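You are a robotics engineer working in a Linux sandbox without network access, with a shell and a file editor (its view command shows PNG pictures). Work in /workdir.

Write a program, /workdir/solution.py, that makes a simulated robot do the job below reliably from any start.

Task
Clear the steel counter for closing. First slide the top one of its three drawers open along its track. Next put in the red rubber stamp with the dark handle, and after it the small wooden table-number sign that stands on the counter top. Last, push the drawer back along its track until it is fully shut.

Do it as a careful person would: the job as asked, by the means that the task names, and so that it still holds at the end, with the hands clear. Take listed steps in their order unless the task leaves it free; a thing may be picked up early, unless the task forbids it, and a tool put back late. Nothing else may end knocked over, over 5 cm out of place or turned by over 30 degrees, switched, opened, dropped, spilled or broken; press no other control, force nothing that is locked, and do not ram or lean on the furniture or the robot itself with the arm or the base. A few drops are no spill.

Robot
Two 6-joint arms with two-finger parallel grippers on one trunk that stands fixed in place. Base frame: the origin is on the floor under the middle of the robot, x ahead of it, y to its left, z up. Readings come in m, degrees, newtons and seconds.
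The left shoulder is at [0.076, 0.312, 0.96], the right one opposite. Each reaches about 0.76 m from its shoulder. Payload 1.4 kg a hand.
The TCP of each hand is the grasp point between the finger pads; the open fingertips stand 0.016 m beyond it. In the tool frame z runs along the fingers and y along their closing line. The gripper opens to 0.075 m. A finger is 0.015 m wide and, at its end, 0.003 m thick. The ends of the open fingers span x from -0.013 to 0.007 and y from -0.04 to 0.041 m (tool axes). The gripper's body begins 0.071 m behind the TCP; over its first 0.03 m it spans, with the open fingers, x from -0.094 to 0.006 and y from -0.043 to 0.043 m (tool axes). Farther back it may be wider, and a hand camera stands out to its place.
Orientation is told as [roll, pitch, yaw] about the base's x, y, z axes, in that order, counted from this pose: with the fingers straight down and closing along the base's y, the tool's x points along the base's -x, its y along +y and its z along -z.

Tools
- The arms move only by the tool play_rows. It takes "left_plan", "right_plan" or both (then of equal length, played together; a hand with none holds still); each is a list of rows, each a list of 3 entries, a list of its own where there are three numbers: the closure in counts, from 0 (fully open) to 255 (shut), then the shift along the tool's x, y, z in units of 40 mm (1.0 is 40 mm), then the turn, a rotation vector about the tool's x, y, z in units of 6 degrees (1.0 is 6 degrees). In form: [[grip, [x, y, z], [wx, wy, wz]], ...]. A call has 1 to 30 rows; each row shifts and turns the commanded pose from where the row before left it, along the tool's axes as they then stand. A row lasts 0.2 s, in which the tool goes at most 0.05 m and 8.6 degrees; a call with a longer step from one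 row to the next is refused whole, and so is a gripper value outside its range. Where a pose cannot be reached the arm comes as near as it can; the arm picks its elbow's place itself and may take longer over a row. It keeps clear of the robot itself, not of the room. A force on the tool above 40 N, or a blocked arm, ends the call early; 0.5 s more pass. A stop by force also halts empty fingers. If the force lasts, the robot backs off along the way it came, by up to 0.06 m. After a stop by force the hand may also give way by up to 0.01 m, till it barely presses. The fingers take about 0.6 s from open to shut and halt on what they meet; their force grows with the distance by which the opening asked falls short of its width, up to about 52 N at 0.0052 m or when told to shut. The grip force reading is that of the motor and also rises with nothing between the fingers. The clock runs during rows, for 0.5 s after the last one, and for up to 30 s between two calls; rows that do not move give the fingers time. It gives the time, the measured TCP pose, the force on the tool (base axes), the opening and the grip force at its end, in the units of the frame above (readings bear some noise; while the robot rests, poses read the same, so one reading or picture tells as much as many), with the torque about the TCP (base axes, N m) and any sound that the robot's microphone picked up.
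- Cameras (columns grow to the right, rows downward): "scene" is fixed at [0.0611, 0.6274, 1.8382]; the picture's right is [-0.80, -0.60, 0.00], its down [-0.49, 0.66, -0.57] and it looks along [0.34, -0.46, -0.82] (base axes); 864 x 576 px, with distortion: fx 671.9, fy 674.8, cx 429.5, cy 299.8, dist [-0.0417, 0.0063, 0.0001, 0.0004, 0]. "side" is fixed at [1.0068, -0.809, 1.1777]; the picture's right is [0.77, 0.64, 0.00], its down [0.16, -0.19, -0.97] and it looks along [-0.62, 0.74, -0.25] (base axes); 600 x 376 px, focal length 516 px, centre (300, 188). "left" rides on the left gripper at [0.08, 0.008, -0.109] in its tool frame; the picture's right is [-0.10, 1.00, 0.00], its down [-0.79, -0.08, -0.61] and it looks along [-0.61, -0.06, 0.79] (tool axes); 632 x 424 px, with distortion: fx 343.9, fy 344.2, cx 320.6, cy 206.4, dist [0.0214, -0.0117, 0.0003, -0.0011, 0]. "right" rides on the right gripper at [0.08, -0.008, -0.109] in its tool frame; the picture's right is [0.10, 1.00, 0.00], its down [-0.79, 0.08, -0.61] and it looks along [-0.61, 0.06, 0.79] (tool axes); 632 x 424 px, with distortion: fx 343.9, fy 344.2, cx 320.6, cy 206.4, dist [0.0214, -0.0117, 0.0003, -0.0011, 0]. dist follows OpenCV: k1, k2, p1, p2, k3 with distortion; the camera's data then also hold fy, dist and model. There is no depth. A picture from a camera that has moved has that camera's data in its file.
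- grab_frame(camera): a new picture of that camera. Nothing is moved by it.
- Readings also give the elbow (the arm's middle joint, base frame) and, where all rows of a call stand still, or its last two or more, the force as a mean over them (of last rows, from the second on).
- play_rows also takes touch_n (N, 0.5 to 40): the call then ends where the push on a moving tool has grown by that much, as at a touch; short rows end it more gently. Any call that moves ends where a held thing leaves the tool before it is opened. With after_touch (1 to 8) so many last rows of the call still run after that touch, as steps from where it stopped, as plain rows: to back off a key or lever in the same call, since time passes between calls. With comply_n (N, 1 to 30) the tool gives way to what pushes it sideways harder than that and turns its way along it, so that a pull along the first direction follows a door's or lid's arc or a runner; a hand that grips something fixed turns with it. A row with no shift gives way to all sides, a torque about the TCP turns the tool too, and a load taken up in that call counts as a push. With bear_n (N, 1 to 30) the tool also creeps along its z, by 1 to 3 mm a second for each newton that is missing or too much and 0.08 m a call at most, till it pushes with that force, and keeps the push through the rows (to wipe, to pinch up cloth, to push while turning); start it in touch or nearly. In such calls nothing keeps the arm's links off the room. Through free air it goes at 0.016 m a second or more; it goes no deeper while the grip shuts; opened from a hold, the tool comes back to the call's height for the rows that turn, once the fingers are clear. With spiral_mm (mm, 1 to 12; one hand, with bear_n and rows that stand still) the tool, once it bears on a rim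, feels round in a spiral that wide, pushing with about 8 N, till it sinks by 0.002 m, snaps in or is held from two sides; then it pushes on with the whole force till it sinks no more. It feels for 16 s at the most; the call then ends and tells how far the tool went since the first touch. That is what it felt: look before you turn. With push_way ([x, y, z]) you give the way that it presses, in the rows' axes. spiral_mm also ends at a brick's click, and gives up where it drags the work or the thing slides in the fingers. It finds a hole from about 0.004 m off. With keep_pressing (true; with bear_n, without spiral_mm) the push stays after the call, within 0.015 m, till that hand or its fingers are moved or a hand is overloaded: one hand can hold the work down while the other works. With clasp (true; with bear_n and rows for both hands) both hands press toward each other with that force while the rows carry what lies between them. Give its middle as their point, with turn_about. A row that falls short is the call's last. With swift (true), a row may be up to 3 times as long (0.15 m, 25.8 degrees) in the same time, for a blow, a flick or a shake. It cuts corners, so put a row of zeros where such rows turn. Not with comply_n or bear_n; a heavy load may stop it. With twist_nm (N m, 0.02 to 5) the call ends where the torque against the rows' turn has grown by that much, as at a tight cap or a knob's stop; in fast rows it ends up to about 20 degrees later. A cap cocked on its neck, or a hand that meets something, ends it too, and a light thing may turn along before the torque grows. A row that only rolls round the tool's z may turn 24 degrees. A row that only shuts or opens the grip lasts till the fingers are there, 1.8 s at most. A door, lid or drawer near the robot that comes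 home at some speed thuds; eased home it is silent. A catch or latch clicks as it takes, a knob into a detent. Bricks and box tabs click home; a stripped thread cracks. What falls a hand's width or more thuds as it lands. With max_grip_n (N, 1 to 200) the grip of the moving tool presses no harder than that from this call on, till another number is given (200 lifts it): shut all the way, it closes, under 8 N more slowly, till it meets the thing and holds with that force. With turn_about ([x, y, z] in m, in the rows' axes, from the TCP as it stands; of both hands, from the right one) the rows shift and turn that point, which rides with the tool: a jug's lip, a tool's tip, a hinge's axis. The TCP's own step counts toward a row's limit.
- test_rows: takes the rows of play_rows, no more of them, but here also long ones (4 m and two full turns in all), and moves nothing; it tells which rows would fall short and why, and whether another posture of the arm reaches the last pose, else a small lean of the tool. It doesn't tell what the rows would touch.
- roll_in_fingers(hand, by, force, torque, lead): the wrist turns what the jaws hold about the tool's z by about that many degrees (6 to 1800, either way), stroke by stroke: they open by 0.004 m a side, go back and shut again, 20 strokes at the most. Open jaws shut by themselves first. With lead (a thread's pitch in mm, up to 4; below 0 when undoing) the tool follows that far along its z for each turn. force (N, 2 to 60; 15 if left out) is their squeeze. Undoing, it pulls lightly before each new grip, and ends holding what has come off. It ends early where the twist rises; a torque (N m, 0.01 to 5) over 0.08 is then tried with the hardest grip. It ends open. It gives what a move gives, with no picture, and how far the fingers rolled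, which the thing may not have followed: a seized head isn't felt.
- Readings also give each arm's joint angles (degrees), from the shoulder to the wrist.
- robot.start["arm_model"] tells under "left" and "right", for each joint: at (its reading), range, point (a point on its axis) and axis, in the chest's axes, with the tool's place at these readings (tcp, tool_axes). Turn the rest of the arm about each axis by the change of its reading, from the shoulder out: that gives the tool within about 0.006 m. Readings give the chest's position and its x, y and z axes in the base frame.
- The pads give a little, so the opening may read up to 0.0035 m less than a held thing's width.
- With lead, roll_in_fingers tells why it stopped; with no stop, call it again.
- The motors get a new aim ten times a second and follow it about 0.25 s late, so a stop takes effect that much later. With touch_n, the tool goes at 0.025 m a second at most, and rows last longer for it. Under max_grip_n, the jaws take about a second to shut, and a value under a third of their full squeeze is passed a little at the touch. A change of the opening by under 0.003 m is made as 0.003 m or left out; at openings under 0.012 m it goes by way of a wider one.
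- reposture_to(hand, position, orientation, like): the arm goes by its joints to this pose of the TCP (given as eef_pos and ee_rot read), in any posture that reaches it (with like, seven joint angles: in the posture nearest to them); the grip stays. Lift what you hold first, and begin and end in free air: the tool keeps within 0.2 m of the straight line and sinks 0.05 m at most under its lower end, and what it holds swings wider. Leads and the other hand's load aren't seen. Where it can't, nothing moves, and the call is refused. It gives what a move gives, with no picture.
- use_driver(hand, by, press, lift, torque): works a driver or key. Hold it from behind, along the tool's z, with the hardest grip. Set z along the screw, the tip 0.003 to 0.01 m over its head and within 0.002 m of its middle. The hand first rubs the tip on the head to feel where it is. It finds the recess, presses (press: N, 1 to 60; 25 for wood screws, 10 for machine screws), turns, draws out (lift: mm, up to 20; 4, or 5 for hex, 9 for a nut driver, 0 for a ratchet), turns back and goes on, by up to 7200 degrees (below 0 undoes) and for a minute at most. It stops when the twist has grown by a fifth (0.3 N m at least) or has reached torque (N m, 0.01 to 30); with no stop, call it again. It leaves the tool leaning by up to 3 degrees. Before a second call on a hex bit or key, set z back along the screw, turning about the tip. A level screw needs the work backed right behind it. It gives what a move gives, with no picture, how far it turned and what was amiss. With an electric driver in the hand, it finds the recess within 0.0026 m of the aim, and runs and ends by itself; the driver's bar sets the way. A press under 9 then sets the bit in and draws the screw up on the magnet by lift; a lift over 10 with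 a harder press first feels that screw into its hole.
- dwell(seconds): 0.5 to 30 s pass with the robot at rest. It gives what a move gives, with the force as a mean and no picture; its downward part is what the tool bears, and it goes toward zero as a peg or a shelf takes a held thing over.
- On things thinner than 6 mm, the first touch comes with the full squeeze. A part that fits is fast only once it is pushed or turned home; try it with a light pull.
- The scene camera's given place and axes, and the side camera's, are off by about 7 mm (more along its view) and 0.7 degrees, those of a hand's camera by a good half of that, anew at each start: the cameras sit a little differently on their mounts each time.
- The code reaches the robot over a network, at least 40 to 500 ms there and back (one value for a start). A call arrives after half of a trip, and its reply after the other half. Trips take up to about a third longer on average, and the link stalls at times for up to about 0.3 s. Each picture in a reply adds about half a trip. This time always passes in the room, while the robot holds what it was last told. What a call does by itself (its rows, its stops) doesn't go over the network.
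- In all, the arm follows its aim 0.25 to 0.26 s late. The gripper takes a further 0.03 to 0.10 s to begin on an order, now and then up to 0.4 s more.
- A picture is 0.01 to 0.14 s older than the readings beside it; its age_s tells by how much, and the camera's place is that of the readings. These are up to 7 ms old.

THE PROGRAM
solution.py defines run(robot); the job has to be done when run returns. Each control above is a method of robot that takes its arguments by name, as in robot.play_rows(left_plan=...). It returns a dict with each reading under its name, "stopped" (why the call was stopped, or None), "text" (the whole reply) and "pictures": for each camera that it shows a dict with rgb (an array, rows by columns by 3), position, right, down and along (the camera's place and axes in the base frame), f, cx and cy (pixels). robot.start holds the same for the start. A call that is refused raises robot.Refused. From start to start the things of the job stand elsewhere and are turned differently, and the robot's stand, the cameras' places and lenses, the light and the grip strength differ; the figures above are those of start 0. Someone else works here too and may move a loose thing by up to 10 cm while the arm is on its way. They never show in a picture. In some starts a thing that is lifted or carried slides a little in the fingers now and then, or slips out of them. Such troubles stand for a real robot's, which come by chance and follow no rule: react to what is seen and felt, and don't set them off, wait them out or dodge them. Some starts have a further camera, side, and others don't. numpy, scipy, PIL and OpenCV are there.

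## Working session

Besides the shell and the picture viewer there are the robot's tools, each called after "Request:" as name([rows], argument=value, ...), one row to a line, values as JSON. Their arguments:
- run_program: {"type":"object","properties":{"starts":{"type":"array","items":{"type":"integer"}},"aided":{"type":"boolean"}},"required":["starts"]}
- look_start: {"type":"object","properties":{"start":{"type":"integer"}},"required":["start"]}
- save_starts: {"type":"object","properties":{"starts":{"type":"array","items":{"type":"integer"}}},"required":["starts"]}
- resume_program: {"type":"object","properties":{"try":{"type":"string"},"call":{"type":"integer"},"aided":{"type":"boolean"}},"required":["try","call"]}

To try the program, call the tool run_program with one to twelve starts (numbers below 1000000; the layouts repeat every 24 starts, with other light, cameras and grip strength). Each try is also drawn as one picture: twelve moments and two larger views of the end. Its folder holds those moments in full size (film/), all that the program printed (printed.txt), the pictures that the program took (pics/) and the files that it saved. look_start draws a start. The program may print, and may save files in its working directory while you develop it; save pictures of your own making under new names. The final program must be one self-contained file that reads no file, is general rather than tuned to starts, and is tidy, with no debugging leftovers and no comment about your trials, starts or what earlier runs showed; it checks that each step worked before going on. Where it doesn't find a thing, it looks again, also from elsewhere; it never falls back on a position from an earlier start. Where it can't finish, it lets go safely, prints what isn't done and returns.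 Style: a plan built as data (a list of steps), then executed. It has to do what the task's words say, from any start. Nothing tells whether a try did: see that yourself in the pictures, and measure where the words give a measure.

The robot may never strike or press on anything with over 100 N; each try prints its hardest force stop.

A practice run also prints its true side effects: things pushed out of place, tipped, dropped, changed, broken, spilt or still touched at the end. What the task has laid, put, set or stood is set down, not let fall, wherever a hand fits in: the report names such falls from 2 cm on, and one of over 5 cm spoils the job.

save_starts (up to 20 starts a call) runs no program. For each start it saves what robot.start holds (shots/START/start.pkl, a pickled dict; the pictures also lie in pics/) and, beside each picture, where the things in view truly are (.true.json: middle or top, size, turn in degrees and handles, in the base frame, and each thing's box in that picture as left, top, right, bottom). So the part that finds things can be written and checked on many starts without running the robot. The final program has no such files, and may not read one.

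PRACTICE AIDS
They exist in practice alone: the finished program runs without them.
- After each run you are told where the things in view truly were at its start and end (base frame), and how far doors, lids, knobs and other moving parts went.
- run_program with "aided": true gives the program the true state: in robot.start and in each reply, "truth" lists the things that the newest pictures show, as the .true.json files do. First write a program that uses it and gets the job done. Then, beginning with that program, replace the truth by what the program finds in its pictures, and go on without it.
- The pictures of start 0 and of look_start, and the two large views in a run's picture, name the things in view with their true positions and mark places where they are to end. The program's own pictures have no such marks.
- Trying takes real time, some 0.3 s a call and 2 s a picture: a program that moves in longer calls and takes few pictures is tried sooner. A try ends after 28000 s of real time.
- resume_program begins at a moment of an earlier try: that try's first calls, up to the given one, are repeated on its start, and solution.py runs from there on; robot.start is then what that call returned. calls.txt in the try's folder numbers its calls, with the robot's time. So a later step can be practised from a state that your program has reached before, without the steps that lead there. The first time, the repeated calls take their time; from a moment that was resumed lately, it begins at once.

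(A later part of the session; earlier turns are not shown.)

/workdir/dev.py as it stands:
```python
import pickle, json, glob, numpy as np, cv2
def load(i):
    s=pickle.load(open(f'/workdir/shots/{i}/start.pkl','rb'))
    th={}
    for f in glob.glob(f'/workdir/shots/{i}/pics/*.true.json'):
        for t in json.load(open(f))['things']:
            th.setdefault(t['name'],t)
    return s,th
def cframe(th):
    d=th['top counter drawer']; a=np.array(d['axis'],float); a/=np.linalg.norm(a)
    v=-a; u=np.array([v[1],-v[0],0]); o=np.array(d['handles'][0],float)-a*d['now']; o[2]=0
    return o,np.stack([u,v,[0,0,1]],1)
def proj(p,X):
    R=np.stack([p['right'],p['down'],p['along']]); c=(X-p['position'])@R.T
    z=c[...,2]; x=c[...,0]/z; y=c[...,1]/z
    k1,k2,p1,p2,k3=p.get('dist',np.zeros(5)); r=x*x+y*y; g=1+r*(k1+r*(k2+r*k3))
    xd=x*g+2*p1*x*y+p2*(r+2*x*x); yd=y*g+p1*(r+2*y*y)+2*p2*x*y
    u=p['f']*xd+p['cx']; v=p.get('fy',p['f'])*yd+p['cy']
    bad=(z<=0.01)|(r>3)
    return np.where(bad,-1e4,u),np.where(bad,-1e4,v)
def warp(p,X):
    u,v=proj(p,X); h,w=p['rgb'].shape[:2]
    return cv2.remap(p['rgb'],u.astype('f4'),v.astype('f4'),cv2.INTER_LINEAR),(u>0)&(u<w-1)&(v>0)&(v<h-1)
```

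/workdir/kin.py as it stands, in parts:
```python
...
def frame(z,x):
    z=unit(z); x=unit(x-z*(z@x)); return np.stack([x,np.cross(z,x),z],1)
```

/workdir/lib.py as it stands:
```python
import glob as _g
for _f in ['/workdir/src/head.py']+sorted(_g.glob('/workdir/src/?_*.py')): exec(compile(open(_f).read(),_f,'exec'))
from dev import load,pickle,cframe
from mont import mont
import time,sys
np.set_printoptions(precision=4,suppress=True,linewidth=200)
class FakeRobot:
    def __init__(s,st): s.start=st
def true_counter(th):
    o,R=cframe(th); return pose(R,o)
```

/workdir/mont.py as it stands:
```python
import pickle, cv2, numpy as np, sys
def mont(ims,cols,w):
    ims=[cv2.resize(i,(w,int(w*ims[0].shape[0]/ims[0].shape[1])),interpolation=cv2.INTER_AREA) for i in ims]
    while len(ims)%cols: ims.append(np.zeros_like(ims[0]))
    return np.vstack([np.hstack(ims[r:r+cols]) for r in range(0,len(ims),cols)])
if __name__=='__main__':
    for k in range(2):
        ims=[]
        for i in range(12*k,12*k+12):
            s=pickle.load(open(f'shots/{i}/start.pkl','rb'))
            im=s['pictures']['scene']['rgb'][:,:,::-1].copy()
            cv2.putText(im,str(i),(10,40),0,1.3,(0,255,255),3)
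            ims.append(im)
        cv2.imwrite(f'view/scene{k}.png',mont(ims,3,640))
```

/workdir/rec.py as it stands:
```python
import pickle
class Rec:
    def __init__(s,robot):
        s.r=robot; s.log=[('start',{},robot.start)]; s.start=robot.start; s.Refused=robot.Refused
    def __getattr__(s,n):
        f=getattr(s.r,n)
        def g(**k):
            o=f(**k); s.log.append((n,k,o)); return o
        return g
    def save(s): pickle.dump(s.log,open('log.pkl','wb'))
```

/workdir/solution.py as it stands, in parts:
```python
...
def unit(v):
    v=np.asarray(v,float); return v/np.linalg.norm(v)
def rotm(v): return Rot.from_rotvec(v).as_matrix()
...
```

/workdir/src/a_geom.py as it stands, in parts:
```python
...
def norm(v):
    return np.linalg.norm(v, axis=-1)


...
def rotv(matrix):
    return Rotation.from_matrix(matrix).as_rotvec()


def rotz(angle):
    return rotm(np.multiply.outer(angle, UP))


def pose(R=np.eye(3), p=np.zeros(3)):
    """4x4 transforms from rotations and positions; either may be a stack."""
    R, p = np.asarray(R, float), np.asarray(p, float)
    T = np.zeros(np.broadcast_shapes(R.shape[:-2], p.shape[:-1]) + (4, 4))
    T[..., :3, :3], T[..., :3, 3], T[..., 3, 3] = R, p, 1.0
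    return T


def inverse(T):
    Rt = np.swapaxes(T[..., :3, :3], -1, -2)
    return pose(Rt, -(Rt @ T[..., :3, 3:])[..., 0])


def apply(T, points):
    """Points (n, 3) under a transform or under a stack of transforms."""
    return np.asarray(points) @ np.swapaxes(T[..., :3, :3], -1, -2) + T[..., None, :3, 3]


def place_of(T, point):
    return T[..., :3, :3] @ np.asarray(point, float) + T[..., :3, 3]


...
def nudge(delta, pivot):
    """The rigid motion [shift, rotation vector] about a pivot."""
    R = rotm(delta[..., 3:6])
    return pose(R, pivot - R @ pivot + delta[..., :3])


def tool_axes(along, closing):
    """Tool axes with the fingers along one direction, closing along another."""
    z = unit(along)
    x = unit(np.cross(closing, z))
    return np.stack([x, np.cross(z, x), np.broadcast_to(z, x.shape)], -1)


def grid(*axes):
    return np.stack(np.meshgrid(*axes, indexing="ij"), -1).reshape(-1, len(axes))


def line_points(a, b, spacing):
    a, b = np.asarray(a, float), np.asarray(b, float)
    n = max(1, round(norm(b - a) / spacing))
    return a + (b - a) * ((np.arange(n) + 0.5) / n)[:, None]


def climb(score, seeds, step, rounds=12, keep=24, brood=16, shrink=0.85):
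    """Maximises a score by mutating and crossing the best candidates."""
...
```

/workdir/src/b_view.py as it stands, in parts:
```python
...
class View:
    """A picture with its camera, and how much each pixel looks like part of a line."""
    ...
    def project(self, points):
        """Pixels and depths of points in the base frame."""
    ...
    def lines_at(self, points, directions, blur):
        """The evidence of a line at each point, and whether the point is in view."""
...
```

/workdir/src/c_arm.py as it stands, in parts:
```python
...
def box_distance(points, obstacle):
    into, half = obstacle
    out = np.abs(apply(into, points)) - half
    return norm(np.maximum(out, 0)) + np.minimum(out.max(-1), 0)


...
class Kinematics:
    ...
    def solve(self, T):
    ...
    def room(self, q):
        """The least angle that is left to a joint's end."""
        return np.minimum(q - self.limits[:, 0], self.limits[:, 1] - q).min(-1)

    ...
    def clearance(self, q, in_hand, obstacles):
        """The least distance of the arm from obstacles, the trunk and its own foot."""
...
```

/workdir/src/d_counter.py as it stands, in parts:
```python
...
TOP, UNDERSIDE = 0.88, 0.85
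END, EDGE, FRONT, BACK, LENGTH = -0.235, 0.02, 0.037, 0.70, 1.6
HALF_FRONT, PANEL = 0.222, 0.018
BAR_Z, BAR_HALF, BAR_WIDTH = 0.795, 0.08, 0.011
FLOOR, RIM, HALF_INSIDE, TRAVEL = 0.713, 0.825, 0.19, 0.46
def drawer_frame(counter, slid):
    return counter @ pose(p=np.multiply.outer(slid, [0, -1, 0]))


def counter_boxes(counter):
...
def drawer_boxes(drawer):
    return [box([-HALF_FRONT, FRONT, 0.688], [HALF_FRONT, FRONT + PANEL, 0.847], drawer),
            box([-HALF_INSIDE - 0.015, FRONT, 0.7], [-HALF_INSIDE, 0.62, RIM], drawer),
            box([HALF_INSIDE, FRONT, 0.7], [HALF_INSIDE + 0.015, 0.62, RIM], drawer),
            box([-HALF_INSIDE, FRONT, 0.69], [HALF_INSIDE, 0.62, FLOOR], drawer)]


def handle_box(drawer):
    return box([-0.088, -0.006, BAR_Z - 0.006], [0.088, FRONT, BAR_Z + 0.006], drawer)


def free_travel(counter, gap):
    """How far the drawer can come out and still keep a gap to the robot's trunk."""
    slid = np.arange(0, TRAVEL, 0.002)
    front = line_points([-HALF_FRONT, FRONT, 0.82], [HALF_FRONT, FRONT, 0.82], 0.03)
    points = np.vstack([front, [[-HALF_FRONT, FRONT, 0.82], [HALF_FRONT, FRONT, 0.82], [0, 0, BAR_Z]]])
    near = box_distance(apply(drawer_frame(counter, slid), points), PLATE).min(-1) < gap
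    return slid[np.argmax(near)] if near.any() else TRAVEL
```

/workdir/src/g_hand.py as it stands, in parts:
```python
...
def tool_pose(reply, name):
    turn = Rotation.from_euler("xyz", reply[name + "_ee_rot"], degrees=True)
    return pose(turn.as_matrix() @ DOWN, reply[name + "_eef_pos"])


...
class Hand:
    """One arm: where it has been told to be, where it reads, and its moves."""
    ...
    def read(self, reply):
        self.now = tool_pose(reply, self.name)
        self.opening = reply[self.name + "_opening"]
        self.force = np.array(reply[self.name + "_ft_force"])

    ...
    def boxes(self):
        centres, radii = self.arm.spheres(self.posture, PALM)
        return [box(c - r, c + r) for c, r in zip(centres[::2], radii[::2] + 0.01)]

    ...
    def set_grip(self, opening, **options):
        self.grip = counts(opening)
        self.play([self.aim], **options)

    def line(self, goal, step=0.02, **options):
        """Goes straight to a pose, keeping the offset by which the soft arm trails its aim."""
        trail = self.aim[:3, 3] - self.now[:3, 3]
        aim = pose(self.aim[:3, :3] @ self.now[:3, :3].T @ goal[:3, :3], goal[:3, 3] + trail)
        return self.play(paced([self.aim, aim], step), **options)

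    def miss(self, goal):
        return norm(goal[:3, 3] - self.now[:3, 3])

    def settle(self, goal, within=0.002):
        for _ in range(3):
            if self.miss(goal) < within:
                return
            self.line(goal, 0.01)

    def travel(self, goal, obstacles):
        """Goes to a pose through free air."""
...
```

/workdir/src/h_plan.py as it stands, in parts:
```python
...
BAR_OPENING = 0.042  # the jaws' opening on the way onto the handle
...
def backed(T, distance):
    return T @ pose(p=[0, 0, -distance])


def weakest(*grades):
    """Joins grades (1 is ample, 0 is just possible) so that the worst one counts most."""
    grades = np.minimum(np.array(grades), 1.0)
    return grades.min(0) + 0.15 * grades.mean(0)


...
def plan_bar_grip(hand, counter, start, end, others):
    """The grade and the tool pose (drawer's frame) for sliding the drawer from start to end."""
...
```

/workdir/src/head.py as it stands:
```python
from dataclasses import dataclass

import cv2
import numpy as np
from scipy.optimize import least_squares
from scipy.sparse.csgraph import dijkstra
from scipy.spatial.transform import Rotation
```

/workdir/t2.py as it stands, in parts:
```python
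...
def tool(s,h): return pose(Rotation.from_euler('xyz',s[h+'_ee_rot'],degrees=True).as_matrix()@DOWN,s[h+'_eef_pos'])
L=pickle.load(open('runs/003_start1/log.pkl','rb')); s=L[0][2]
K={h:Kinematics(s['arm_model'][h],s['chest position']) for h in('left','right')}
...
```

```bash
cd /workdir; cat >> src/h_plan.py <<'E'


EYE = np.array([0.08, 0.0, -0.109])  # about where the camera sits in the tool's frame
GAZE = unit([-0.36, 0.0, 0.93])  # its line of sight just over the fingertips


def plan_look(hand, target, side, distance, obstacles, leeway=0.5):
    """The grade and the tool pose for seeing a target from about one side and distance."""
    across = unit(np.cross(side, [0.3, 0.5, 0.1]))
    base = tool_axes(-np.asarray(side), across)
    shape, here = hand.shape(), hand.posture

    def poses(x):
        sight = base @ rotm(x[:, :3] * [1, 1, 0]) @ rotz(x[:, 2])
        R = sight @ tool_axes(GAZE, [0, 1, 0]).T
        return pose(R, target - sight[:, :, 2] * (distance * (1 + x[:, 3:])) - R @ EYE)

    def grade(x):
        T = poses(x)
        q = hand.arm.solve(T)
        eye = place_of(T, EYE)
        ray = eye[:, None] + (target - eye)[:, None] * np.linspace(0, 1 - 0.05 / distance, 12)[:, None]
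        open_view = np.min([box_distance(ray, o).min(-1) for o in obstacles], 0)
        off = norm(x[:, :2]) / leeway + np.abs(x[:, 3]) / 0.5
        return weakest((hand.arm.room(q) - MARGIN) / 0.15, open_view / 0.02, 1 - 0.5 * off,
                       (hand.arm.clearance(q, shape, obstacles) - 0.015) / 0.03) - 0.02 * norm(q - here)

    seeds = RNG.uniform([-leeway, -leeway, -np.pi, -0.3], [leeway, leeway, np.pi, 0.4], (800, 4))
    best, grades = climb(grade, seeds, [0.15, 0.15, 0.3, 0.08], rounds=5, keep=10)
    return grades[0], poses(best)[0]
E
cat > ex2.py <<'E'
np.set_printoptions(precision=4,suppress=True,linewidth=200)
def run(robot):
    r=Rec(robot)
    try: go(r)
    finally: r.save()
def go(robot):
    s=robot.start
    th={t['name']:t for t in s['truth']}
    d=th['top counter drawer']; v=-unit(d['axis']); u=np.array([v[1],-v[0],0]); C=pose(np.stack([u,v,UP],1),np.array(d['handles'][0])*[1,1,0])
    L,R=Hand(robot,'left'),Hand(robot,'right')
    tb=[box(np.array(th[n]['centre'])-.045,np.array(th[n]['centre'])+.045) for n in('paid stamp','table number')]
    def obs(h,slid): return counter_boxes(C)+drawer_boxes(drawer_frame(C,slid))+[handle_box(drawer_frame(C,slid))]+tb+(L if h is R else R).boxes()
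    def look(h,tg,side,dist,slid):
        g,T=plan_look(h,np.array(tg),unit(side),dist,obs(h,slid)); print(h.name,'look',round(g,2))
        if g>0:
            h.travel(T,obs(h,slid)); robot.grab_frame(camera=h.name)
    bar=place_of(C,[0,0.02,.77])
    look(R,bar,C[:3,:3]@[0,-1,.3],.36,0)
    look(R,bar,C[:3,:3]@[-.4,-1,.6],.3,0)
    ft=min(.38,free_travel(C,0.02)); g,G,x=plan_bar_grip(R,C,0,ft,L.boxes())
    R.travel(C@backed(G,.10),obs(R,0)); robot.grab_frame(camera='right')
    R.set_grip(BAR_OPENING); R.line(C@backed(G,.04)); R.settle(C@backed(G,.04)); robot.grab_frame(camera='right')
    R.line(C@G,.01); print('miss',R.miss(C@G)); R.settle(C@G); print('miss',R.miss(C@G)); robot.grab_frame(camera='right')
    R.set_grip(0); print('opening',R.opening)
    print(R.line(drawer_frame(C,ft)@G),R.now[:3,3]-R.aim[:3,3],R.force)
    if ft<.25:
        for k in range(1,7):
            print(R.line(drawer_frame(C,ft+.012*k)@G,.005),R.now[:3,3]-R.aim[:3,3],R.force,[t['now'] for t in robot.log[-1][2]['truth'] if t['name']=='top counter drawer'])
            if norm(R.now[:3,3]-R.aim[:3,3])>.025: break
        robot.grab_frame(camera='scene'); robot.grab_frame(camera='side')
        R.line(drawer_frame(C,ft)@G)
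    R.set_grip(BAR_OPENING); R.line(backed(R.now,.04)); robot.grab_frame(camera='right'); robot.grab_frame(camera='scene')
    for n in('paid stamp','table number'):
        c=np.array(th[n]['centre']); to=unit((L.arm.base-c)*[1,1,0])
        look(L,c,UP+.7*to,.28,ft)
        look(L,c,UP+.5*rotz(.9)@to,.2,ft)
        look(L,c,UP+.5*rotz(-.9)@to,.2,ft)
    c=place_of(drawer_frame(C,ft),[-.08,.2,FLOOR])
    look(L,c,UP-.3*v,.35,ft)
    look(L,c,UP-.3*u,.28,ft)
E
build(){ cat src/head.py src/?_*.py; }; (build; cat rec.py ex2.py) > solution.py
```

```text
(no output)
```

Request:
run_program(starts=[16,11,14,3], aided=true)

```text
start 16: the program ran to its end; ended at 67 s after 43 calls; force stops 0; side effects: counter counter3 is still touched; picture: runs/004_start16/film.png
truly, at the start (base frame, m): top counter drawer middle [0.632, -0.077, 0.744], slid to 0.0 (shut 0.0, open 0.46); paid stamp middle [0.518, -0.008, 0.916], turned -42.0 degrees; table number middle [0.445, -0.048, 0.921], turned 151.0 degrees; dish cloth middle [0.792, 0.265, 0.897], its own corners [[0.856, 0.186, 0.891], [0.759, 0.255, 0.881], [0.741, 0.372, 0.881], [0.905, 0.236, 0.881]], 34% lying open
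truly, at the end (base frame, m): top counter drawer middle [0.479, -0.23, 0.744], slid to 0.2162 (shut 0.0, open 0.46); paid stamp middle [0.518, -0.008, 0.916], turned -42.0 degrees; table number middle [0.445, -0.048, 0.921], turned 151.0 degrees; till roll middle [0.395, -0.359, 0.741], turned -48.0 degrees; till roll middle [0.45, -0.417, 0.741], turned -36.0 degrees; ballpoint pen middle [0.345, -0.213, 0.718], turned -43.0 degrees; ballpoint pen middle [0.28, -0.281, 0.718], turned -44.0 degrees; ballpoint pen middle [0.325, -0.234, 0.718], turned -45.0 degrees; ballpoint pen middle [0.301, -0.257, 0.718], turned -47.0 degrees; till roll middle [0.448, -0.303, 0.741], turned -55.0 degrees; till roll middle [0.507, -0.364, 0.741], turned -41.0 degrees; till roll middle [0.503, -0.249, 0.741], turned -32.0 degrees; till roll middle [0.561, -0.307, 0.741], turned -51.0 degrees
truly, parts that move: top counter drawer slides from 0 (shut) to 460 (open) mm: 0 at the start, 0 to 216.5 on the way, 216.2 at the end; middle counter drawer slides from 0 (shut) to 460 (open) mm: 0 at the start, 0 to 0 on the way, 0 at the end; calculator clear key slides from 0 (shut) to 2 (open) mm: -0 at the start, -0 to -0 on the way, -0 at the end
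right look 1.1
right look 1.02
miss 0.0019268113090332847
miss 0.0019268113090332847
opening 0.011
None [0.0045 0.0051 0.0025] [0.8 7.7 2.3]
None [0.0041 0.0087 0.0035] [-0.1  8.6  2.8] [0.1902]
None [0.0022 0.0106 0.0046] [-2.1  9.7  2.9] [0.2042]
None [0.0006 0.0129 0.0061] [-3.5 10.3  4.3] [0.2156]
None [0.0061 0.0221 0.0076] [ 2.  14.2  3.8] [0.2164]
None [0.0187 0.0384 0.0092] [ 9.4 23.6  2.2] [0.2164]
left look 0.69
left look 0.69
left look 0.78
left look 0.7
left look 0.79
left look 0.79
left look 0.84
left look 0.72

start 11: the program ran to its end; ended at 71 s after 36 calls; force stops 0; side effects: none; picture: runs/004_start11/film.png
truly, at the start (base frame, m): top counter drawer middle [0.601, 0.493, 0.744], slid to 0.0 (shut 0.0, open 0.46); paid stamp middle [0.599, 0.323, 0.916], turned -29.0 degrees; table number middle [0.4, 0.405, 0.921], turned 140.0 degrees; dish cloth middle [0.472, 0.847, 0.897], its own corners [[0.574, 0.837, 0.891], [0.456, 0.816, 0.881], [0.361, 0.887, 0.881], [0.573, 0.907, 0.881]], 34% lying open
truly, at the end (base frame, m): top counter drawer middle [0.601, 0.493, 0.744], slid to 0.0 (shut 0.0, open 0.46); paid stamp middle [0.599, 0.323, 0.916], turned -29.0 degrees; table number middle [0.4, 0.405, 0.921], turned 140.0 degrees
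truly, parts that move: top counter drawer slides from 0 (shut) to 460 (open) mm: 0 at the start, 0 to 0 on the way, 0 at the end; middle counter drawer slides from 0 (shut) to 460 (open) mm: 0 at the start, 0 to 0 on the way, 0 at the end; calculator clear key slides from 0 (shut) to 2 (open) mm: -0 at the start, -0 to -0 on the way, -0 at the end
right look 1.1
right look 1.03
miss 0.001960011521887982
miss 0.001960011521887982
opening 0.0
None [-0.0028  0.0007 -0.0056] [ 2.3  0.3 -5. ]
left look 0.69
left look 0.79
left look 0.79
left look 0.67
left look 0.79
left look 0.79
left look 0.96
left look 1.08

start 14: the program ran to its end; ended at 55 s after 37 calls; force stops 0; side effects: none; picture: runs/004_start14/film.png
truly, at the start (base frame, m): top counter drawer middle [0.703, 0.065, 0.744], slid to 0.0 (shut 0.0, open 0.46); paid stamp middle [0.455, 0.052, 0.916], turned 65.0 degrees; table number middle [0.488, 0.146, 0.921], turned 141.0 degrees
truly, at the end (base frame, m): top counter drawer middle [0.504, -0.134, 0.744], slid to 0.2815 (shut 0.0, open 0.46); paid stamp middle [0.455, 0.052, 0.916], turned 65.0 degrees; inside of the top counter drawer top [0.559, -0.079, 0.713], turned 135.0 degrees; table number middle [0.488, 0.146, 0.921], turned 141.0 degrees; till roll middle [0.42, -0.264, 0.741], turned -48.0 degrees; ballpoint pen middle [0.369, -0.118, 0.718], turned -43.0 degrees; ballpoint pen middle [0.349, -0.138, 0.718], turned -45.0 degrees; ballpoint pen middle [0.326, -0.162, 0.718], turned -47.0 degrees; till roll middle [0.475, -0.322, 0.741], turned -36.0 degrees; ballpoint pen middle [0.305, -0.186, 0.718], turned -44.0 degrees; till roll middle [0.472, -0.208, 0.741], turned -55.0 degrees; till roll middle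 [0.528, -0.154, 0.741], turned -32.0 degrees; till roll middle [0.531, -0.269, 0.741], turned -41.0 degrees; till roll middle [0.586, -0.211, 0.741], turned -51.0 degrees
truly, parts that move: top counter drawer slides from 0 (shut) to 460 (open) mm: 0 at the start, 0 to 281.5 on the way, 281.5 at the end; middle counter drawer slides from 0 (shut) to 460 (open) mm: 0 at the start, 0 to 0 on the way, 0 at the end; calculator clear key slides from 0 (shut) to 2 (open) mm: -0 at the start, -0 to -0 on the way, -0 at the end
right look 1.12
right look 1.02
miss 0.0035592683672436664
miss 0.004515585370971378
opening 0.0109
None [0.003  0.0035 0.0044] [ 4.1  1.  -3. ]
left look 0.68
left look 0.79
left look 0.78
left look 0.71
left look 0.78
left look 0.79
left look 0.96
left look 0.95

start 3: the program ran to its end; ended at 50 s after 34 calls; force stops 0; side effects: none; picture: runs/004_start3/film.png
truly, at the start (base frame, m): top counter drawer middle [0.551, 0.343, 0.744], slid to 0.0 (shut 0.0, open 0.46); paid stamp middle [0.539, 0.281, 0.916], turned 153.0 degrees; table number middle [0.43, 0.236, 0.921], turned 154.0 degrees; dish cloth middle [0.422, 0.697, 0.897], its own corners [[0.524, 0.687, 0.891], [0.406, 0.666, 0.881], [0.311, 0.737, 0.881], [0.523, 0.757, 0.881]], 34% lying open; dish cloth middle [0.6, 0.611, 0.898], its own corners [[0.645, 0.714, 0.881], [0.601, 0.642, 0.881], [0.609, 0.571, 0.881], [0.69, 0.599, 0.881]], 27% lying open; middle counter drawer middle [0.551, 0.337, 0.544], slid to 0.0 (shut 0.0, open 0.46)
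truly, at the end (base frame, m): top counter drawer middle [0.551, -0.016, 0.744], slid to 0.3589 (shut 0.0, open 0.46); paid stamp middle [0.539, 0.281, 0.916], turned 153.0 degrees; inside of the top counter drawer top [0.551, 0.062, 0.713], turned -180.0 degrees; table number middle [0.43, 0.236, 0.921], turned 154.0 degrees; ballpoint pen middle [0.445, -0.1, 0.718], turned 2.0 degrees; ballpoint pen middle [0.445, -0.128, 0.718], turned 0.0 degrees; ballpoint pen middle [0.445, -0.162, 0.718], turned -2.0 degrees; ballpoint pen middle [0.447, -0.193, 0.718], turned 1.0 degrees; till roll middle [0.583, -0.167, 0.741], turned -3.0 degrees; till roll middle [0.581, -0.09, 0.741], turned -10.0 degrees; till roll middle [0.582, -0.013, 0.741], turned 13.0 degrees; till roll middle [0.663, -0.169, 0.741], turned 9.0 degrees; till roll middle [0.666, -0.092, 0.741], turned 4.0 degrees; till roll middle [0.664, -0.013, 0.741], turned -6.0 degrees
truly, parts that move: top counter drawer slides from 0 (shut) to 460 (open) mm: 0 at the start, 0 to 358.9 on the way, 358.9 at the end; middle counter drawer slides from 0 (shut) to 460 (open) mm: 0 at the start, 0 to 0 on the way, 0 at the end
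right look 1.11
right look 1.03
miss 0.0011275516225478675
miss 0.0011275516225478675
opening 0.0109
None [0.0011 0.0142 0.007 ] [-4.   7.6  2.2]
left look 0.67
left look 0.78
left look 0.79
left look 0.7
left look 0.79
left look 0.79
left look 0.81
left look 1.13
```

```bash
cd /workdir; cat >> lib.py <<'E'
def shots(run,cams=('left','right')):
    L=pickle.load(open(f'/workdir/runs/{run}/log.pkl','rb')); out=[]; last=None
    for k,(n,a,o) in enumerate(L):
        if 'time' in o: last=o
        for c,p in o.get('pictures',{}).items():
            if c in cams: out.append(dict(k=k,cam=c,p=p,reply=last,truth={t['name']:t for t in o.get('truth',[])},start=L[0][2],run=run))
    return out
def bright(rgb,g=.6): return (255*(rgb/255.)**g).astype('u1')[:,:,::-1].copy()
E
cat > v5.py <<'E'
from lib import *
ims=[]
for r in('004_start11','004_start14','004_start3'):
    S=[s for s in shots(r,['right']) if s['k']>0]; ims+=[bright(S[k]['p']['rgb']) for k in(0,1,2,4)]
cv2.imwrite('view/a.png',mont(ims,4,480))
E
python3 v5.py
```

```text
(no output)
```

View /workdir/view/a.png

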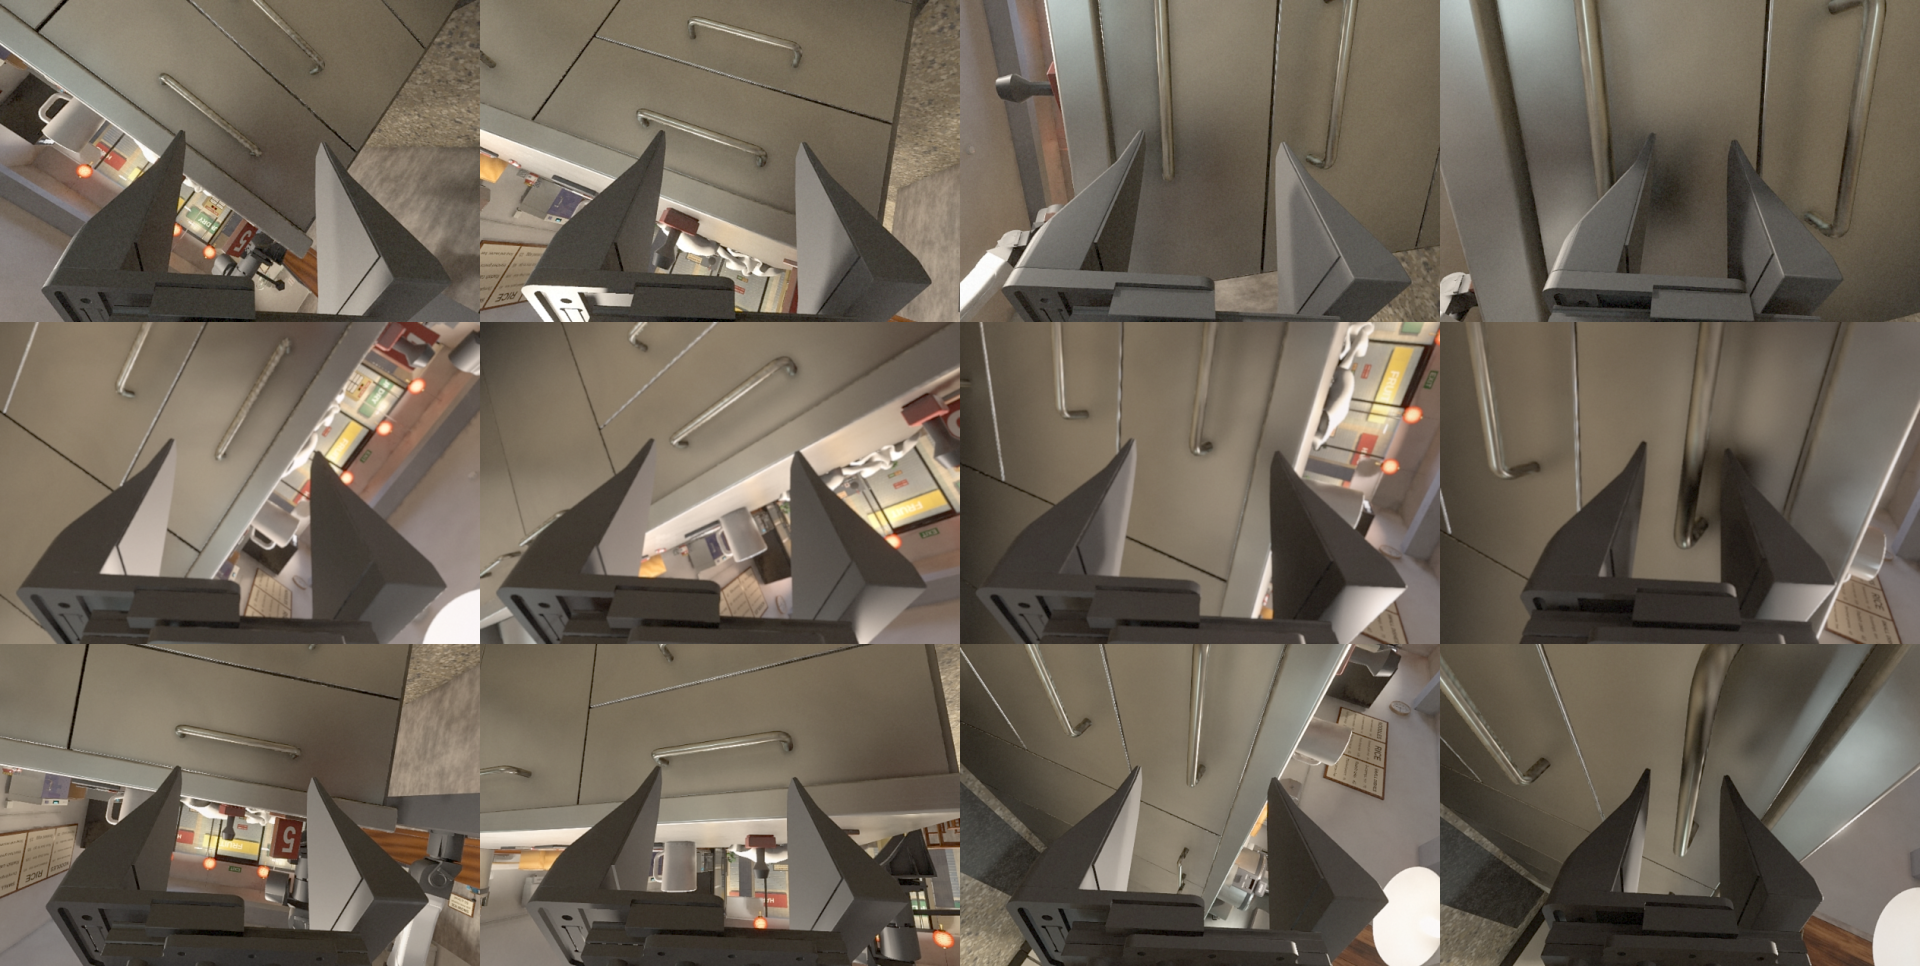

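```bash
cd /workdir; cat > src/e_lines.py <<'E'
# ---------------------------------------------------------------- fitting known edges

GAPS_Z, DOORS_U, BARS_Z, BASE_Z = [0.688, 0.455], [0.535, 0.845], [0.635, 0.40], 0.1


def counter_edges(slid):
    """Straight edges in the counter's frame: from, to, half width."""
    def bar(u, z, out):
        v = -out
        ends = (u - BAR_HALF, u + BAR_HALF)
        return [((ends[0], v, z), (ends[1], v, z), BAR_WIDTH / 2)] + [
            ((e, v + 0.006, z), (e, v + FRONT, z), BAR_WIDTH / 2) for e in ends]

    side = HALF_FRONT + 0.0015
    edges = [((END, EDGE, z), (0.9, EDGE, z), 0) for z in (TOP, UNDERSIDE)]
    edges += [((END, EDGE, z), (END, BACK, z), 0) for z in (TOP, UNDERSIDE)]
    edges += [((END, BACK, TOP), (0.9, BACK, TOP), 0), ((END, EDGE, UNDERSIDE), (END, EDGE, TOP), 0)]
    edges += [((-side, FRONT, z), (side, FRONT, z), 0.0015) for z in GAPS_Z]
    edges += [((u, FRONT, 0.3), (u, FRONT, UNDERSIDE), 0.0015) for u in [side] + DOORS_U]
    edges += [((-HALF_FRONT, FRONT, 0.3), (-HALF_FRONT, FRONT, UNDERSIDE), 0)]
    edges += bar(0, BAR_Z, slid) + bar(0, BARS_Z[0], 0) + bar(0, BARS_Z[1], 0)
    if slid > 0.03:
        v, top, low = FRONT - slid, PANEL_TOP, GAPS_Z[0] + 0.0015
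        edges += [((-HALF_FRONT, at, z), (HALF_FRONT, at, z), 0) for at, z in ((v, top), (v + PANEL, top), (v, low))]
        for s in (-1, 1):
            edges += [((s * HALF_FRONT, v, low), (s * HALF_FRONT, v, top), 0)]
            edges += [((s * u, v + PANEL, z), (s * u, FRONT, z), 0)
                      for u, z in ((HALF_INSIDE, RIM), (HALF_INSIDE + WALL, RIM), (HALF_INSIDE, FLOOR))]
    return edges


def sample_edges(view, frame, edges, solids, spacing):
    """Points and directions on the edges that a camera can see, so many pixels apart."""
    points, directions = [], []
    for a, b, half in edges:
        line = apply(frame, line_points(a, b, 0.002))
        pixels, depth = view.project(line)
        shown = (depth > 0.03) & (np.abs(pixels - view.centre) < view.centre + 50).all(1)
        run = np.cumsum(np.r_[0, norm(np.diff(pixels, axis=0))] * shown) // (spacing * (2 if half else 1))
        line = line[shown & np.r_[False, np.diff(run) > 0]]
        direction = frame[:3, :3] @ unit(np.subtract(b, a))
        across = unit(np.cross(line - view.eye, direction))
        for offset in {-half, half}:
            points.append(line + offset * across)
            directions.append(np.tile(direction, (len(line), 1)))
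    points, directions = np.vstack(points), np.vstack(directions)
    free = ~blocked(view.eye, points, solids)
    return points[free], directions[free]


def blocked(eye, points, solids):
    """Whether a box stands between the eye and each point."""
    hit = np.zeros(len(points), bool)
    for into, half in solids:
        start = place_of(into, eye)
        ray = apply(into, points) - start + 1e-9
        a, b = (-(half - 0.002) - start) / ray, (half - 0.002 - start) / ray
        enter, leave = np.minimum(a, b).max(1), np.maximum(a, b).min(1)
        hit |= (enter < leave) & (enter > 0) & (enter < 1)
    return hit


def match(view, motions, points, directions, blur):
    turned = directions @ np.swapaxes(motions[..., :3, :3], -1, -2)
    return view.lines_at(apply(motions, points), turned, blur)[0].mean(-1)


def fit_edges(view, points, directions, pivot, spread, blurs=(6, 2.5, 1)):
    """The small rigid motion that lays the points on the picture's lines, and how well they lie."""
    pool = np.vstack([np.zeros(6), RNG.normal(size=(2500, 6)) * spread])
    for blur in blurs:
        def score(d):
            return match(view, nudge(d, pivot), points, directions, blur) - 0.001 * ((d / spread) ** 2).sum(1)
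        pool, _ = climb(score, pool, np.repeat([0.0015, 0.005], 3) * blur, rounds=10)
    motion = nudge(pool[0], pivot)
    evidence, seen = view.lines_at(apply(motion, points), directions @ motion[:3, :3].T, blurs[-1])
    return motion, evidence[seen].sum() / max(seen.sum(), 40)


def finger_edges(opening):
    """Edges of both fingers, in the tool's frame."""
    outline = [(0.0065, 0.0025, 0.016), (0.008, 0.0075, -0.016), (0.009, 0.0235, -0.0565)]
    edges = [*zip(outline, outline[1:]), ((-0.0077, 0, 0.0108), (-0.0436, 0, -0.0412)),
             ((0.0075, 0, 0.0065), (0.009, 0.0016, -0.0505))]
    return [((a + np.array([0, opening / 2, 0])) * [1, s, 1], (b + np.array([0, opening / 2, 0])) * [1, s, 1], 0)
            for a, b in edges for s in (-1, 1)]


def hand_outline(view, tool, opening):
    """The pixels that a hand covers in its own camera's picture."""
    finger = np.array([[0.008, 0, 0.017], [0.008, 0.004, 0.017], [-0.006, 0, 0.017], [0.01, 0.025, -0.056],
                       [0.01, 0.025, -0.08], [0.01, 0, -0.08], [-0.075, 0, -0.08]]) + [0, opening / 2, 0]
    palm = grid([-0.09, 0.011], [-0.06, 0.06], [-0.063, -0.1])
    return np.any([view.outline(apply(tool, part)) for part in (finger, finger * [1, -1, 1], palm)], 0)


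def widened(mask, pixels):
    return cv2.dilate(mask.astype(np.uint8), np.ones((2 * pixels + 1, 2 * pixels + 1), np.uint8)) > 0


def fit_mount(view, tool, opening, name):
    """How a hand's camera truly sits, judged by where its fingers show: a correction in the tool's frame."""
    rack = 1 if name == "left" else -1
    edges = finger_edges(opening) + [((0.0096, rack * (opening / 2 - 0.008), -0.0657),
                                      (0.0096, rack * (opening / 2 - 0.032), -0.0657), 0)]
    points, directions = sample_edges(view, tool, edges, [], 7)
    motion, quality = fit_edges(view, points, directions, view.eye, np.repeat([0.003, 0.003], 3), (3, 1))
    return inverse(tool) @ inverse(motion) @ tool, quality
E
python3 - <<'E'
s=open('/workdir/src/d_counter.py').read()
s=s.replace("HALF_FRONT, PANEL = 0.222, 0.018","HALF_FRONT, PANEL, PANEL_TOP, WALL = 0.222, 0.018, 0.847, 0.013")
open('/workdir/src/d_counter.py','w').write(s)
E
cat >> lib.py <<'E'
def draw_pts(im,v,pts,col=(0,255,0)):
    for p,d in zip(*v.project(pts)):
        if d>0.01 and abs(p).max()<3000: cv2.circle(im,tuple(np.rint(p).astype(int).tolist()),1,col,-1)
    return im
def run_truth(run):
    i=int(run.split('start')[1]); return load(i%24)[1]
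def slid_of(s,S):
    c=[x for x in S if x['k']<=s['k'] and 'top counter drawer' in x['truth']]
    t=s['truth'] if 'top counter drawer' in s['truth'] else {t['name']:t for t in s['reply'].get('truth',[])}
    return t['top counter drawer']['now'] if 'top counter drawer' in t else c[-1]['truth']['top counter drawer']['now']
E
cat > f3.py <<'E'
from lib import *
out=[]; ims=[]
for r in('003_start1','004_start16','004_start11','004_start14','004_start3'):
    S=shots(r); C=true_counter(run_truth(r)); M={}
    for h in('left','right'):
        c=[]
        for s in [s for s in S if s['cam']==h and s['reply'][h+'_opening']>.07][:4]:
            c.append(fit_mount(View(s['p']),tool_pose(s['reply'],h),s['reply'][h+'_opening'],h))
        print(r,h,[((place_of(m,[0,0,0])*1000).round(1).tolist(),round(float(q),2)) for m,q in c]); M[h]=max(c,key=lambda x:x[1])[0]
    for s in S:
        h=s['cam']; v=View(s['p']); T=tool_pose(s['reply'],h); v.pose=T@M[h]@inverse(T)@v.pose
        v.hidden=widened(hand_outline(v,T,s['reply'][h+'_opening']),4); sl=slid_of(s,S)
        pts,d=sample_edges(v,C,counter_edges(sl),counter_boxes(C)[:4]+drawer_boxes(drawer_frame(C,sl)),9)
        if len(pts)<30: continue
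        m,q=fit_edges(v,pts,d,T[:3,3],np.repeat([.015,.05],3))
        Tt=inverse(m)@T
        print('  ',s['k'],h,len(pts),'q %.2f'%q,'dp',((Tt-T)[:3,3]*1000).round(),'dw',np.degrees(rotv(Tt[:3,:3]@T[:3,:3].T)).round(1))
        out.append(dict(s=s,view=v,T=T,m=m,q=q,C=C,sl=sl))
        im=draw_pts(bright(v.rgb),v,apply(m,pts)); im[v.hidden]//=2; cv2.putText(im,f"{r[4:]} {s['k']} {q:.2f}",(5,415),0,.8,(0,255,255),2); ims.append(im); v.maps={}
for o in out: o['view']=vars(o['view'])
pickle.dump(out,open('fits.pkl','wb')); pickle.dump(ims,open('ims.pkl','wb'))
E
time python3 f3.py
```

```text
003_start1 left [([-3.6, 3.3, 1.5], 0.43), ([-3.9, 3.3, 0.9], 0.43), ([-3.6, 3.0, 1.4], 0.43), ([-3.1, 3.0, 1.5], 0.44)]
003_start1 right [([3.0, 2.1, 0.3], 0.39), ([2.5, 1.0, 0.4], 0.42), ([3.1, -0.3, 0.1], 0.42), ([3.1, 0.4, 0.7], 0.42)]
   0 right 167 q 0.31 dp [-18. -27. -13.] dw [ 5.6 -2.7  1.4]
   0 left 262 q 0.33 dp [-10.  23.  22.] dw [ 1.8 -0.4  3.2]
   5 right 245 q 0.32 dp [-12.   2.   5.] dw [ 0.8 -3.3  0.7]
   7 right 285 q 0.31 dp [-8. -1.  3.] dw [ 1.1 -2.7  1.1]
   9 right 322 q 0.29 dp [-5. -0.  4.] dw [ 0.2 -2.5  1.5]
   11 right 321 q 0.25 dp [-7. -0.  4.] dw [ 0.3 -2.4  1.1]
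   16 right 337 q 0.25 dp [-12.  -9.   0.] dw [ 0.8 -2.3  2. ]
   20 right 335 q 0.23 dp [-5. -2.  3.] dw [ 0.3 -1.9  1.5]
   27 right 241 q 0.31 dp [-12.  -4.   3.] dw [ 3.8 -2.3  2. ]
   31 right 282 q 0.25 dp [-16.   1.   7.] dw [ 0.8 -3.7  0.4]
   33 left 301 q 0.33 dp [-11.  16.  22.] dw [ 2.4 -0.6  3.7]
   35 left 108 q 0.35 dp [-16.  15.  20.] dw [ 1.8 -0.9  3.3]
   37 left 87 q 0.13 dp [-8. -9. -2.] dw [ 2.4 -4.1  4.2]
   39 left 222 q 0.26 dp [ 1. -0. -2.] dw [ 0.1 -0.4  2.9]
   41 left 273 q 0.25 dp [-4. 29. 39.] dw [ 0.1 -1.   3.6]
004_start16 left [([-5.1, 2.1, 5.1], 0.41), ([-4.0, 2.2, 6.3], 0.36), ([-4.1, 1.6, 5.8], 0.35), ([-3.9, 1.7, 5.5], 0.43)]
004_start16 right [([-1.3, 1.8, -0.3], 0.39), ([0.0, 1.1, -0.6], 0.43), ([-1.4, 1.3, -0.5], 0.43), ([-1.1, 1.4, -0.5], 0.41)]
   0 right 426 q 0.26 dp [-9.  1.  7.] dw [ 2.2 -1.2 -1.4]
   0 left 123 q 0.15 dp [-10. -10.   1.] dw [-1.6 -0.6 -0.2]
   2 right 300 q 0.32 dp [10.  4.  9.] dw [ 0.7  0.2 -0.3]
   4 right 359 q 0.31 dp [-3.  8.  4.] dw [ 2.1 -1.4 -1.7]
   6 right 354 q 0.28 dp [-22.   8.   4.] dw [ 2.3 -3.1 -3.4]
   10 right 318 q 0.22 dp [-10.   9.   7.] dw [ 1.4 -1.5 -2. ]
   12 right 323 q 0.22 dp [-1. 16. 10.] dw [-0.9  2.6  0.4]
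   25 right 389 q 0.26 dp [-1.  8.  3.] dw [ 1.5 -1.6 -2. ]
   28 left 175 q 0.29 dp [-15.   6.  21.] dw [-4.1  1.8 -0.8]
   30 left 101 q 0.26 dp [-31. -20.  44.] dw [ 1.1 -5.4 -0.8]
   32 left 164 q 0.36 dp [20. 26. 38.] dw [-0.8 -1.2  0.1]
   34 left 223 q 0.33 dp [ 13. -45.  36.] dw [12.7  3.1  2. ]
   36 left 154 q 0.40 dp [-14. -13.  24.] dw [-1.2  1.6 -0.3]
   38 left 153 q 0.33 dp [20. 23. 41.] dw [-0.  -0.2  0.3]
   40 left 318 q 0.39 dp [ -4.   5. -13.] dw [ 5.4 -3.4  0.9]
   43 left 359 q 0.29 dp [ 5.  5. -9.] dw [-2.9  5.9  0.4]
004_start11 left [([4.7, 0.5, -4.3], 0.28), ([5.4, 0.3, -3.3], 0.34), ([5.6, -0.2, -4.0], 0.42), ([5.7, -0.1, -3.7], 0.31)]
004_start11 right [([4.5, -4.8, 4.5], 0.34), ([4.6, -5.0, 5.0], 0.39), ([4.5, -5.0, 5.2], 0.4), ([4.3, -4.8, 5.0], 0.34)]
   0 right 109 q 0.36 dp [-2.  1.  6.] dw [ 1.6  5.7 -1.2]
   0 left 208 q 0.46 dp [ 8.  1. -2.] dw [ 0.3 -1.8 -1. ]
   2 right 316 q 0.28 dp [  3.  -1. -10.] dw [-5.5  7.5 -1.7]
   4 right 367 q 0.34 dp [  5. -19. -23.] dw [-4.1  6.6 -0.3]
   6 right 273 q 0.27 dp [ 23.  -8. -35.] dw [-4.3  6.2  0.3]
   11 right 300 q 0.28 dp [ 20.  -9. -26.] dw [-10.3   6.1   0.9]
   13 right 238 q 0.22 dp [11. 12.  6.] dw [-2.5  5.9  2.2]
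   18 right 223 q 0.34 dp [18.  5. -9.] dw [0.  8.  0.1]
   21 left 107 q 0.39 dp [ 9.  6. 35.] dw [-0.6  0.3 -1.2]
   23 left 286 q 0.32 dp [-13.   1.  18.] dw [-2.1 -5.  -0.9]
   25 left 94 q 0.23 dp [15. 11. 31.] dw [-0.1 -1.8 -1.1]
   27 left 132 q 0.33 dp [-30.   0.  39.] dw [ 1.2 -4.1 -0.3]
   29 left 147 q 0.35 dp [-3. -3. 52.] dw [ 0.8 -1.8 -0.3]
   31 left 122 q 0.23 dp [-13.  10.  55.] dw [ 3.9 -2.2 -0.3]
   33 left 145 q 0.32 dp [  5. -25.  10.] dw [ 1.3  0.1 -0.9]
   36 left 256 q 0.30 dp [-4.  3.  3.] dw [ 0.  -2.5 -1.2]
004_start14 left [([-0.8, 2.6, 6.0], 0.41), ([-1.2, 3.7, 6.0], 0.38), ([-1.3, 4.1, 5.8], 0.39), ([-1.9, 4.0, 6.1], 0.41)]
004_start14 right [([-1.4, -1.3, 3.3], 0.37), ([-1.9, -1.4, 2.3], 0.42), ([-1.7, -1.9, 2.9], 0.42), ([-2.0, -1.6, 1.9], 0.41)]
   0 right 321 q 0.29 dp [ 5.  5. -0.] dw [ 0.6 -2.2  0.7]
   0 left 158 q 0.33 dp [ 3. -5.  1.] dw [ 0.5 -1.5  0.9]
   2 right 301 q 0.31 dp [-6.  2.  4.] dw [ 0.1 -3.3  0. ]
   4 right 411 q 0.30 dp [-1.  5.  7.] dw [-0.3 -2.   0.5]
   6 right 360 q 0.31 dp [-1.  3.  6.] dw [-0.3 -2.6  0.5]
   10 right 320 q 0.25 dp [2. 3. 7.] dw [-0.8 -2.2  0.5]
   15 right 325 q 0.21 dp [-0.  3.  8.] dw [-1.2 -1.8  1.5]
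   20 right 356 q 0.28 dp [-18.   0.   1.] dw [-0.7 -3.1 -0.2]
   23 left 264 q 0.27 dp [ 5.  1. -2.] dw [ 0.2 -0.4  0.7]
   25 left 215 q 0.30 dp [ 4.  0. 39.] dw [-2.2  1.7  0.3]
   27 left 182 q 0.25 dp [19. 26. 62.] dw [-0.5  0.8  1. ]
   29 left 157 q 0.31 dp [-3. -8. -6.] dw [-0.4 -0.6  0.7]
   31 left 137 q 0.27 dp [-26. -27.  21.] dw [ 1.  -1.6  0.6]
   33 left 207 q 0.27 dp [17. 34. 15.] dw [-4.5  0.4 -0.4]
   35 left 330 q 0.31 dp [ 5. -6. -8.] dw [ 2.  -2.6  1.5]
   37 left 299 q 0.21 dp [10.  5. 34.] dw [-1.2 -0.4  1.3]
004_start3 left [([0.6, 0.7, -0.3], 0.42), ([1.3, -0.4, 0.5], 0.42), ([1.1, 0.0, 0.1], 0.42), ([1.8, -0.6, -0.0], 0.43)]
004_start3 right [([3.1, -1.6, -3.1], 0.38), ([4.6, -2.8, -3.0], 0.39), ([4.3, -2.8, -2.9], 0.41), ([3.8, -2.3, -2.9], 0.42)]
   0 right 167 q 0.29 dp [-18. -17.  11.] dw [ 1.8 -0.7 -2.2]
   0 left 210 q 0.39 dp [12. 26. -7.] dw [-3.3 -3.5 -3.2]
   2 right 323 q 0.34 dp [-3.  3.  4.] dw [-0.5  0.9 -1.3]
   4 right 387 q 0.35 dp [-1.  4.  2.] dw [-0.1  0.8 -1.1]
   6 right 290 q 0.29 dp [-10.   2.   4.] dw [ 0.7  0.7 -0.2]
   10 right 325 q 0.24 dp [-16.  -6.   1.] dw [ 1.5  0.6 -0.5]
   12 right 333 q 0.25 dp [-15.  -4.   1.] dw [ 1.6  0.9 -0.6]
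   17 right 169 q 0.26 dp [-23.  -2.  -0.] dw [ 3.4 -1.  -1.6]
   20 left 120 q 0.37 dp [13. -8.  3.] dw [-2.2  0.2 -1.5]
   22 left 106 q 0.20 dp [  1. -11.   7.] dw [-0.3 -1.5 -1.7]
   24 left 73 q 0.08 dp [ 9. -0.  2.] dw [-0.7 -0.3 -1.1]
   26 left 213 q 0.26 dp [ 1. 13. 26.] dw [ 0.9 -0.7 -1.6]
   28 left 159 q 0.38 dp [  0. -13.  27.] dw [-3.6 -2.3 -1.1]
   30 left 105 q 0.36 dp [ 0. 41. 32.] dw [-2.2 -4.2 -0.7]
   32 left 504 q 0.23 dp [-8. -4.  9.] dw [-1.8 -1.5 -2.6]
   34 left 329 q 0.25 dp [ -9. -22.   4.] dw [ 3.6 -3.9 -2.4]
real	1m0.014s
user	0m58.094s
sys	0m2.063s
```

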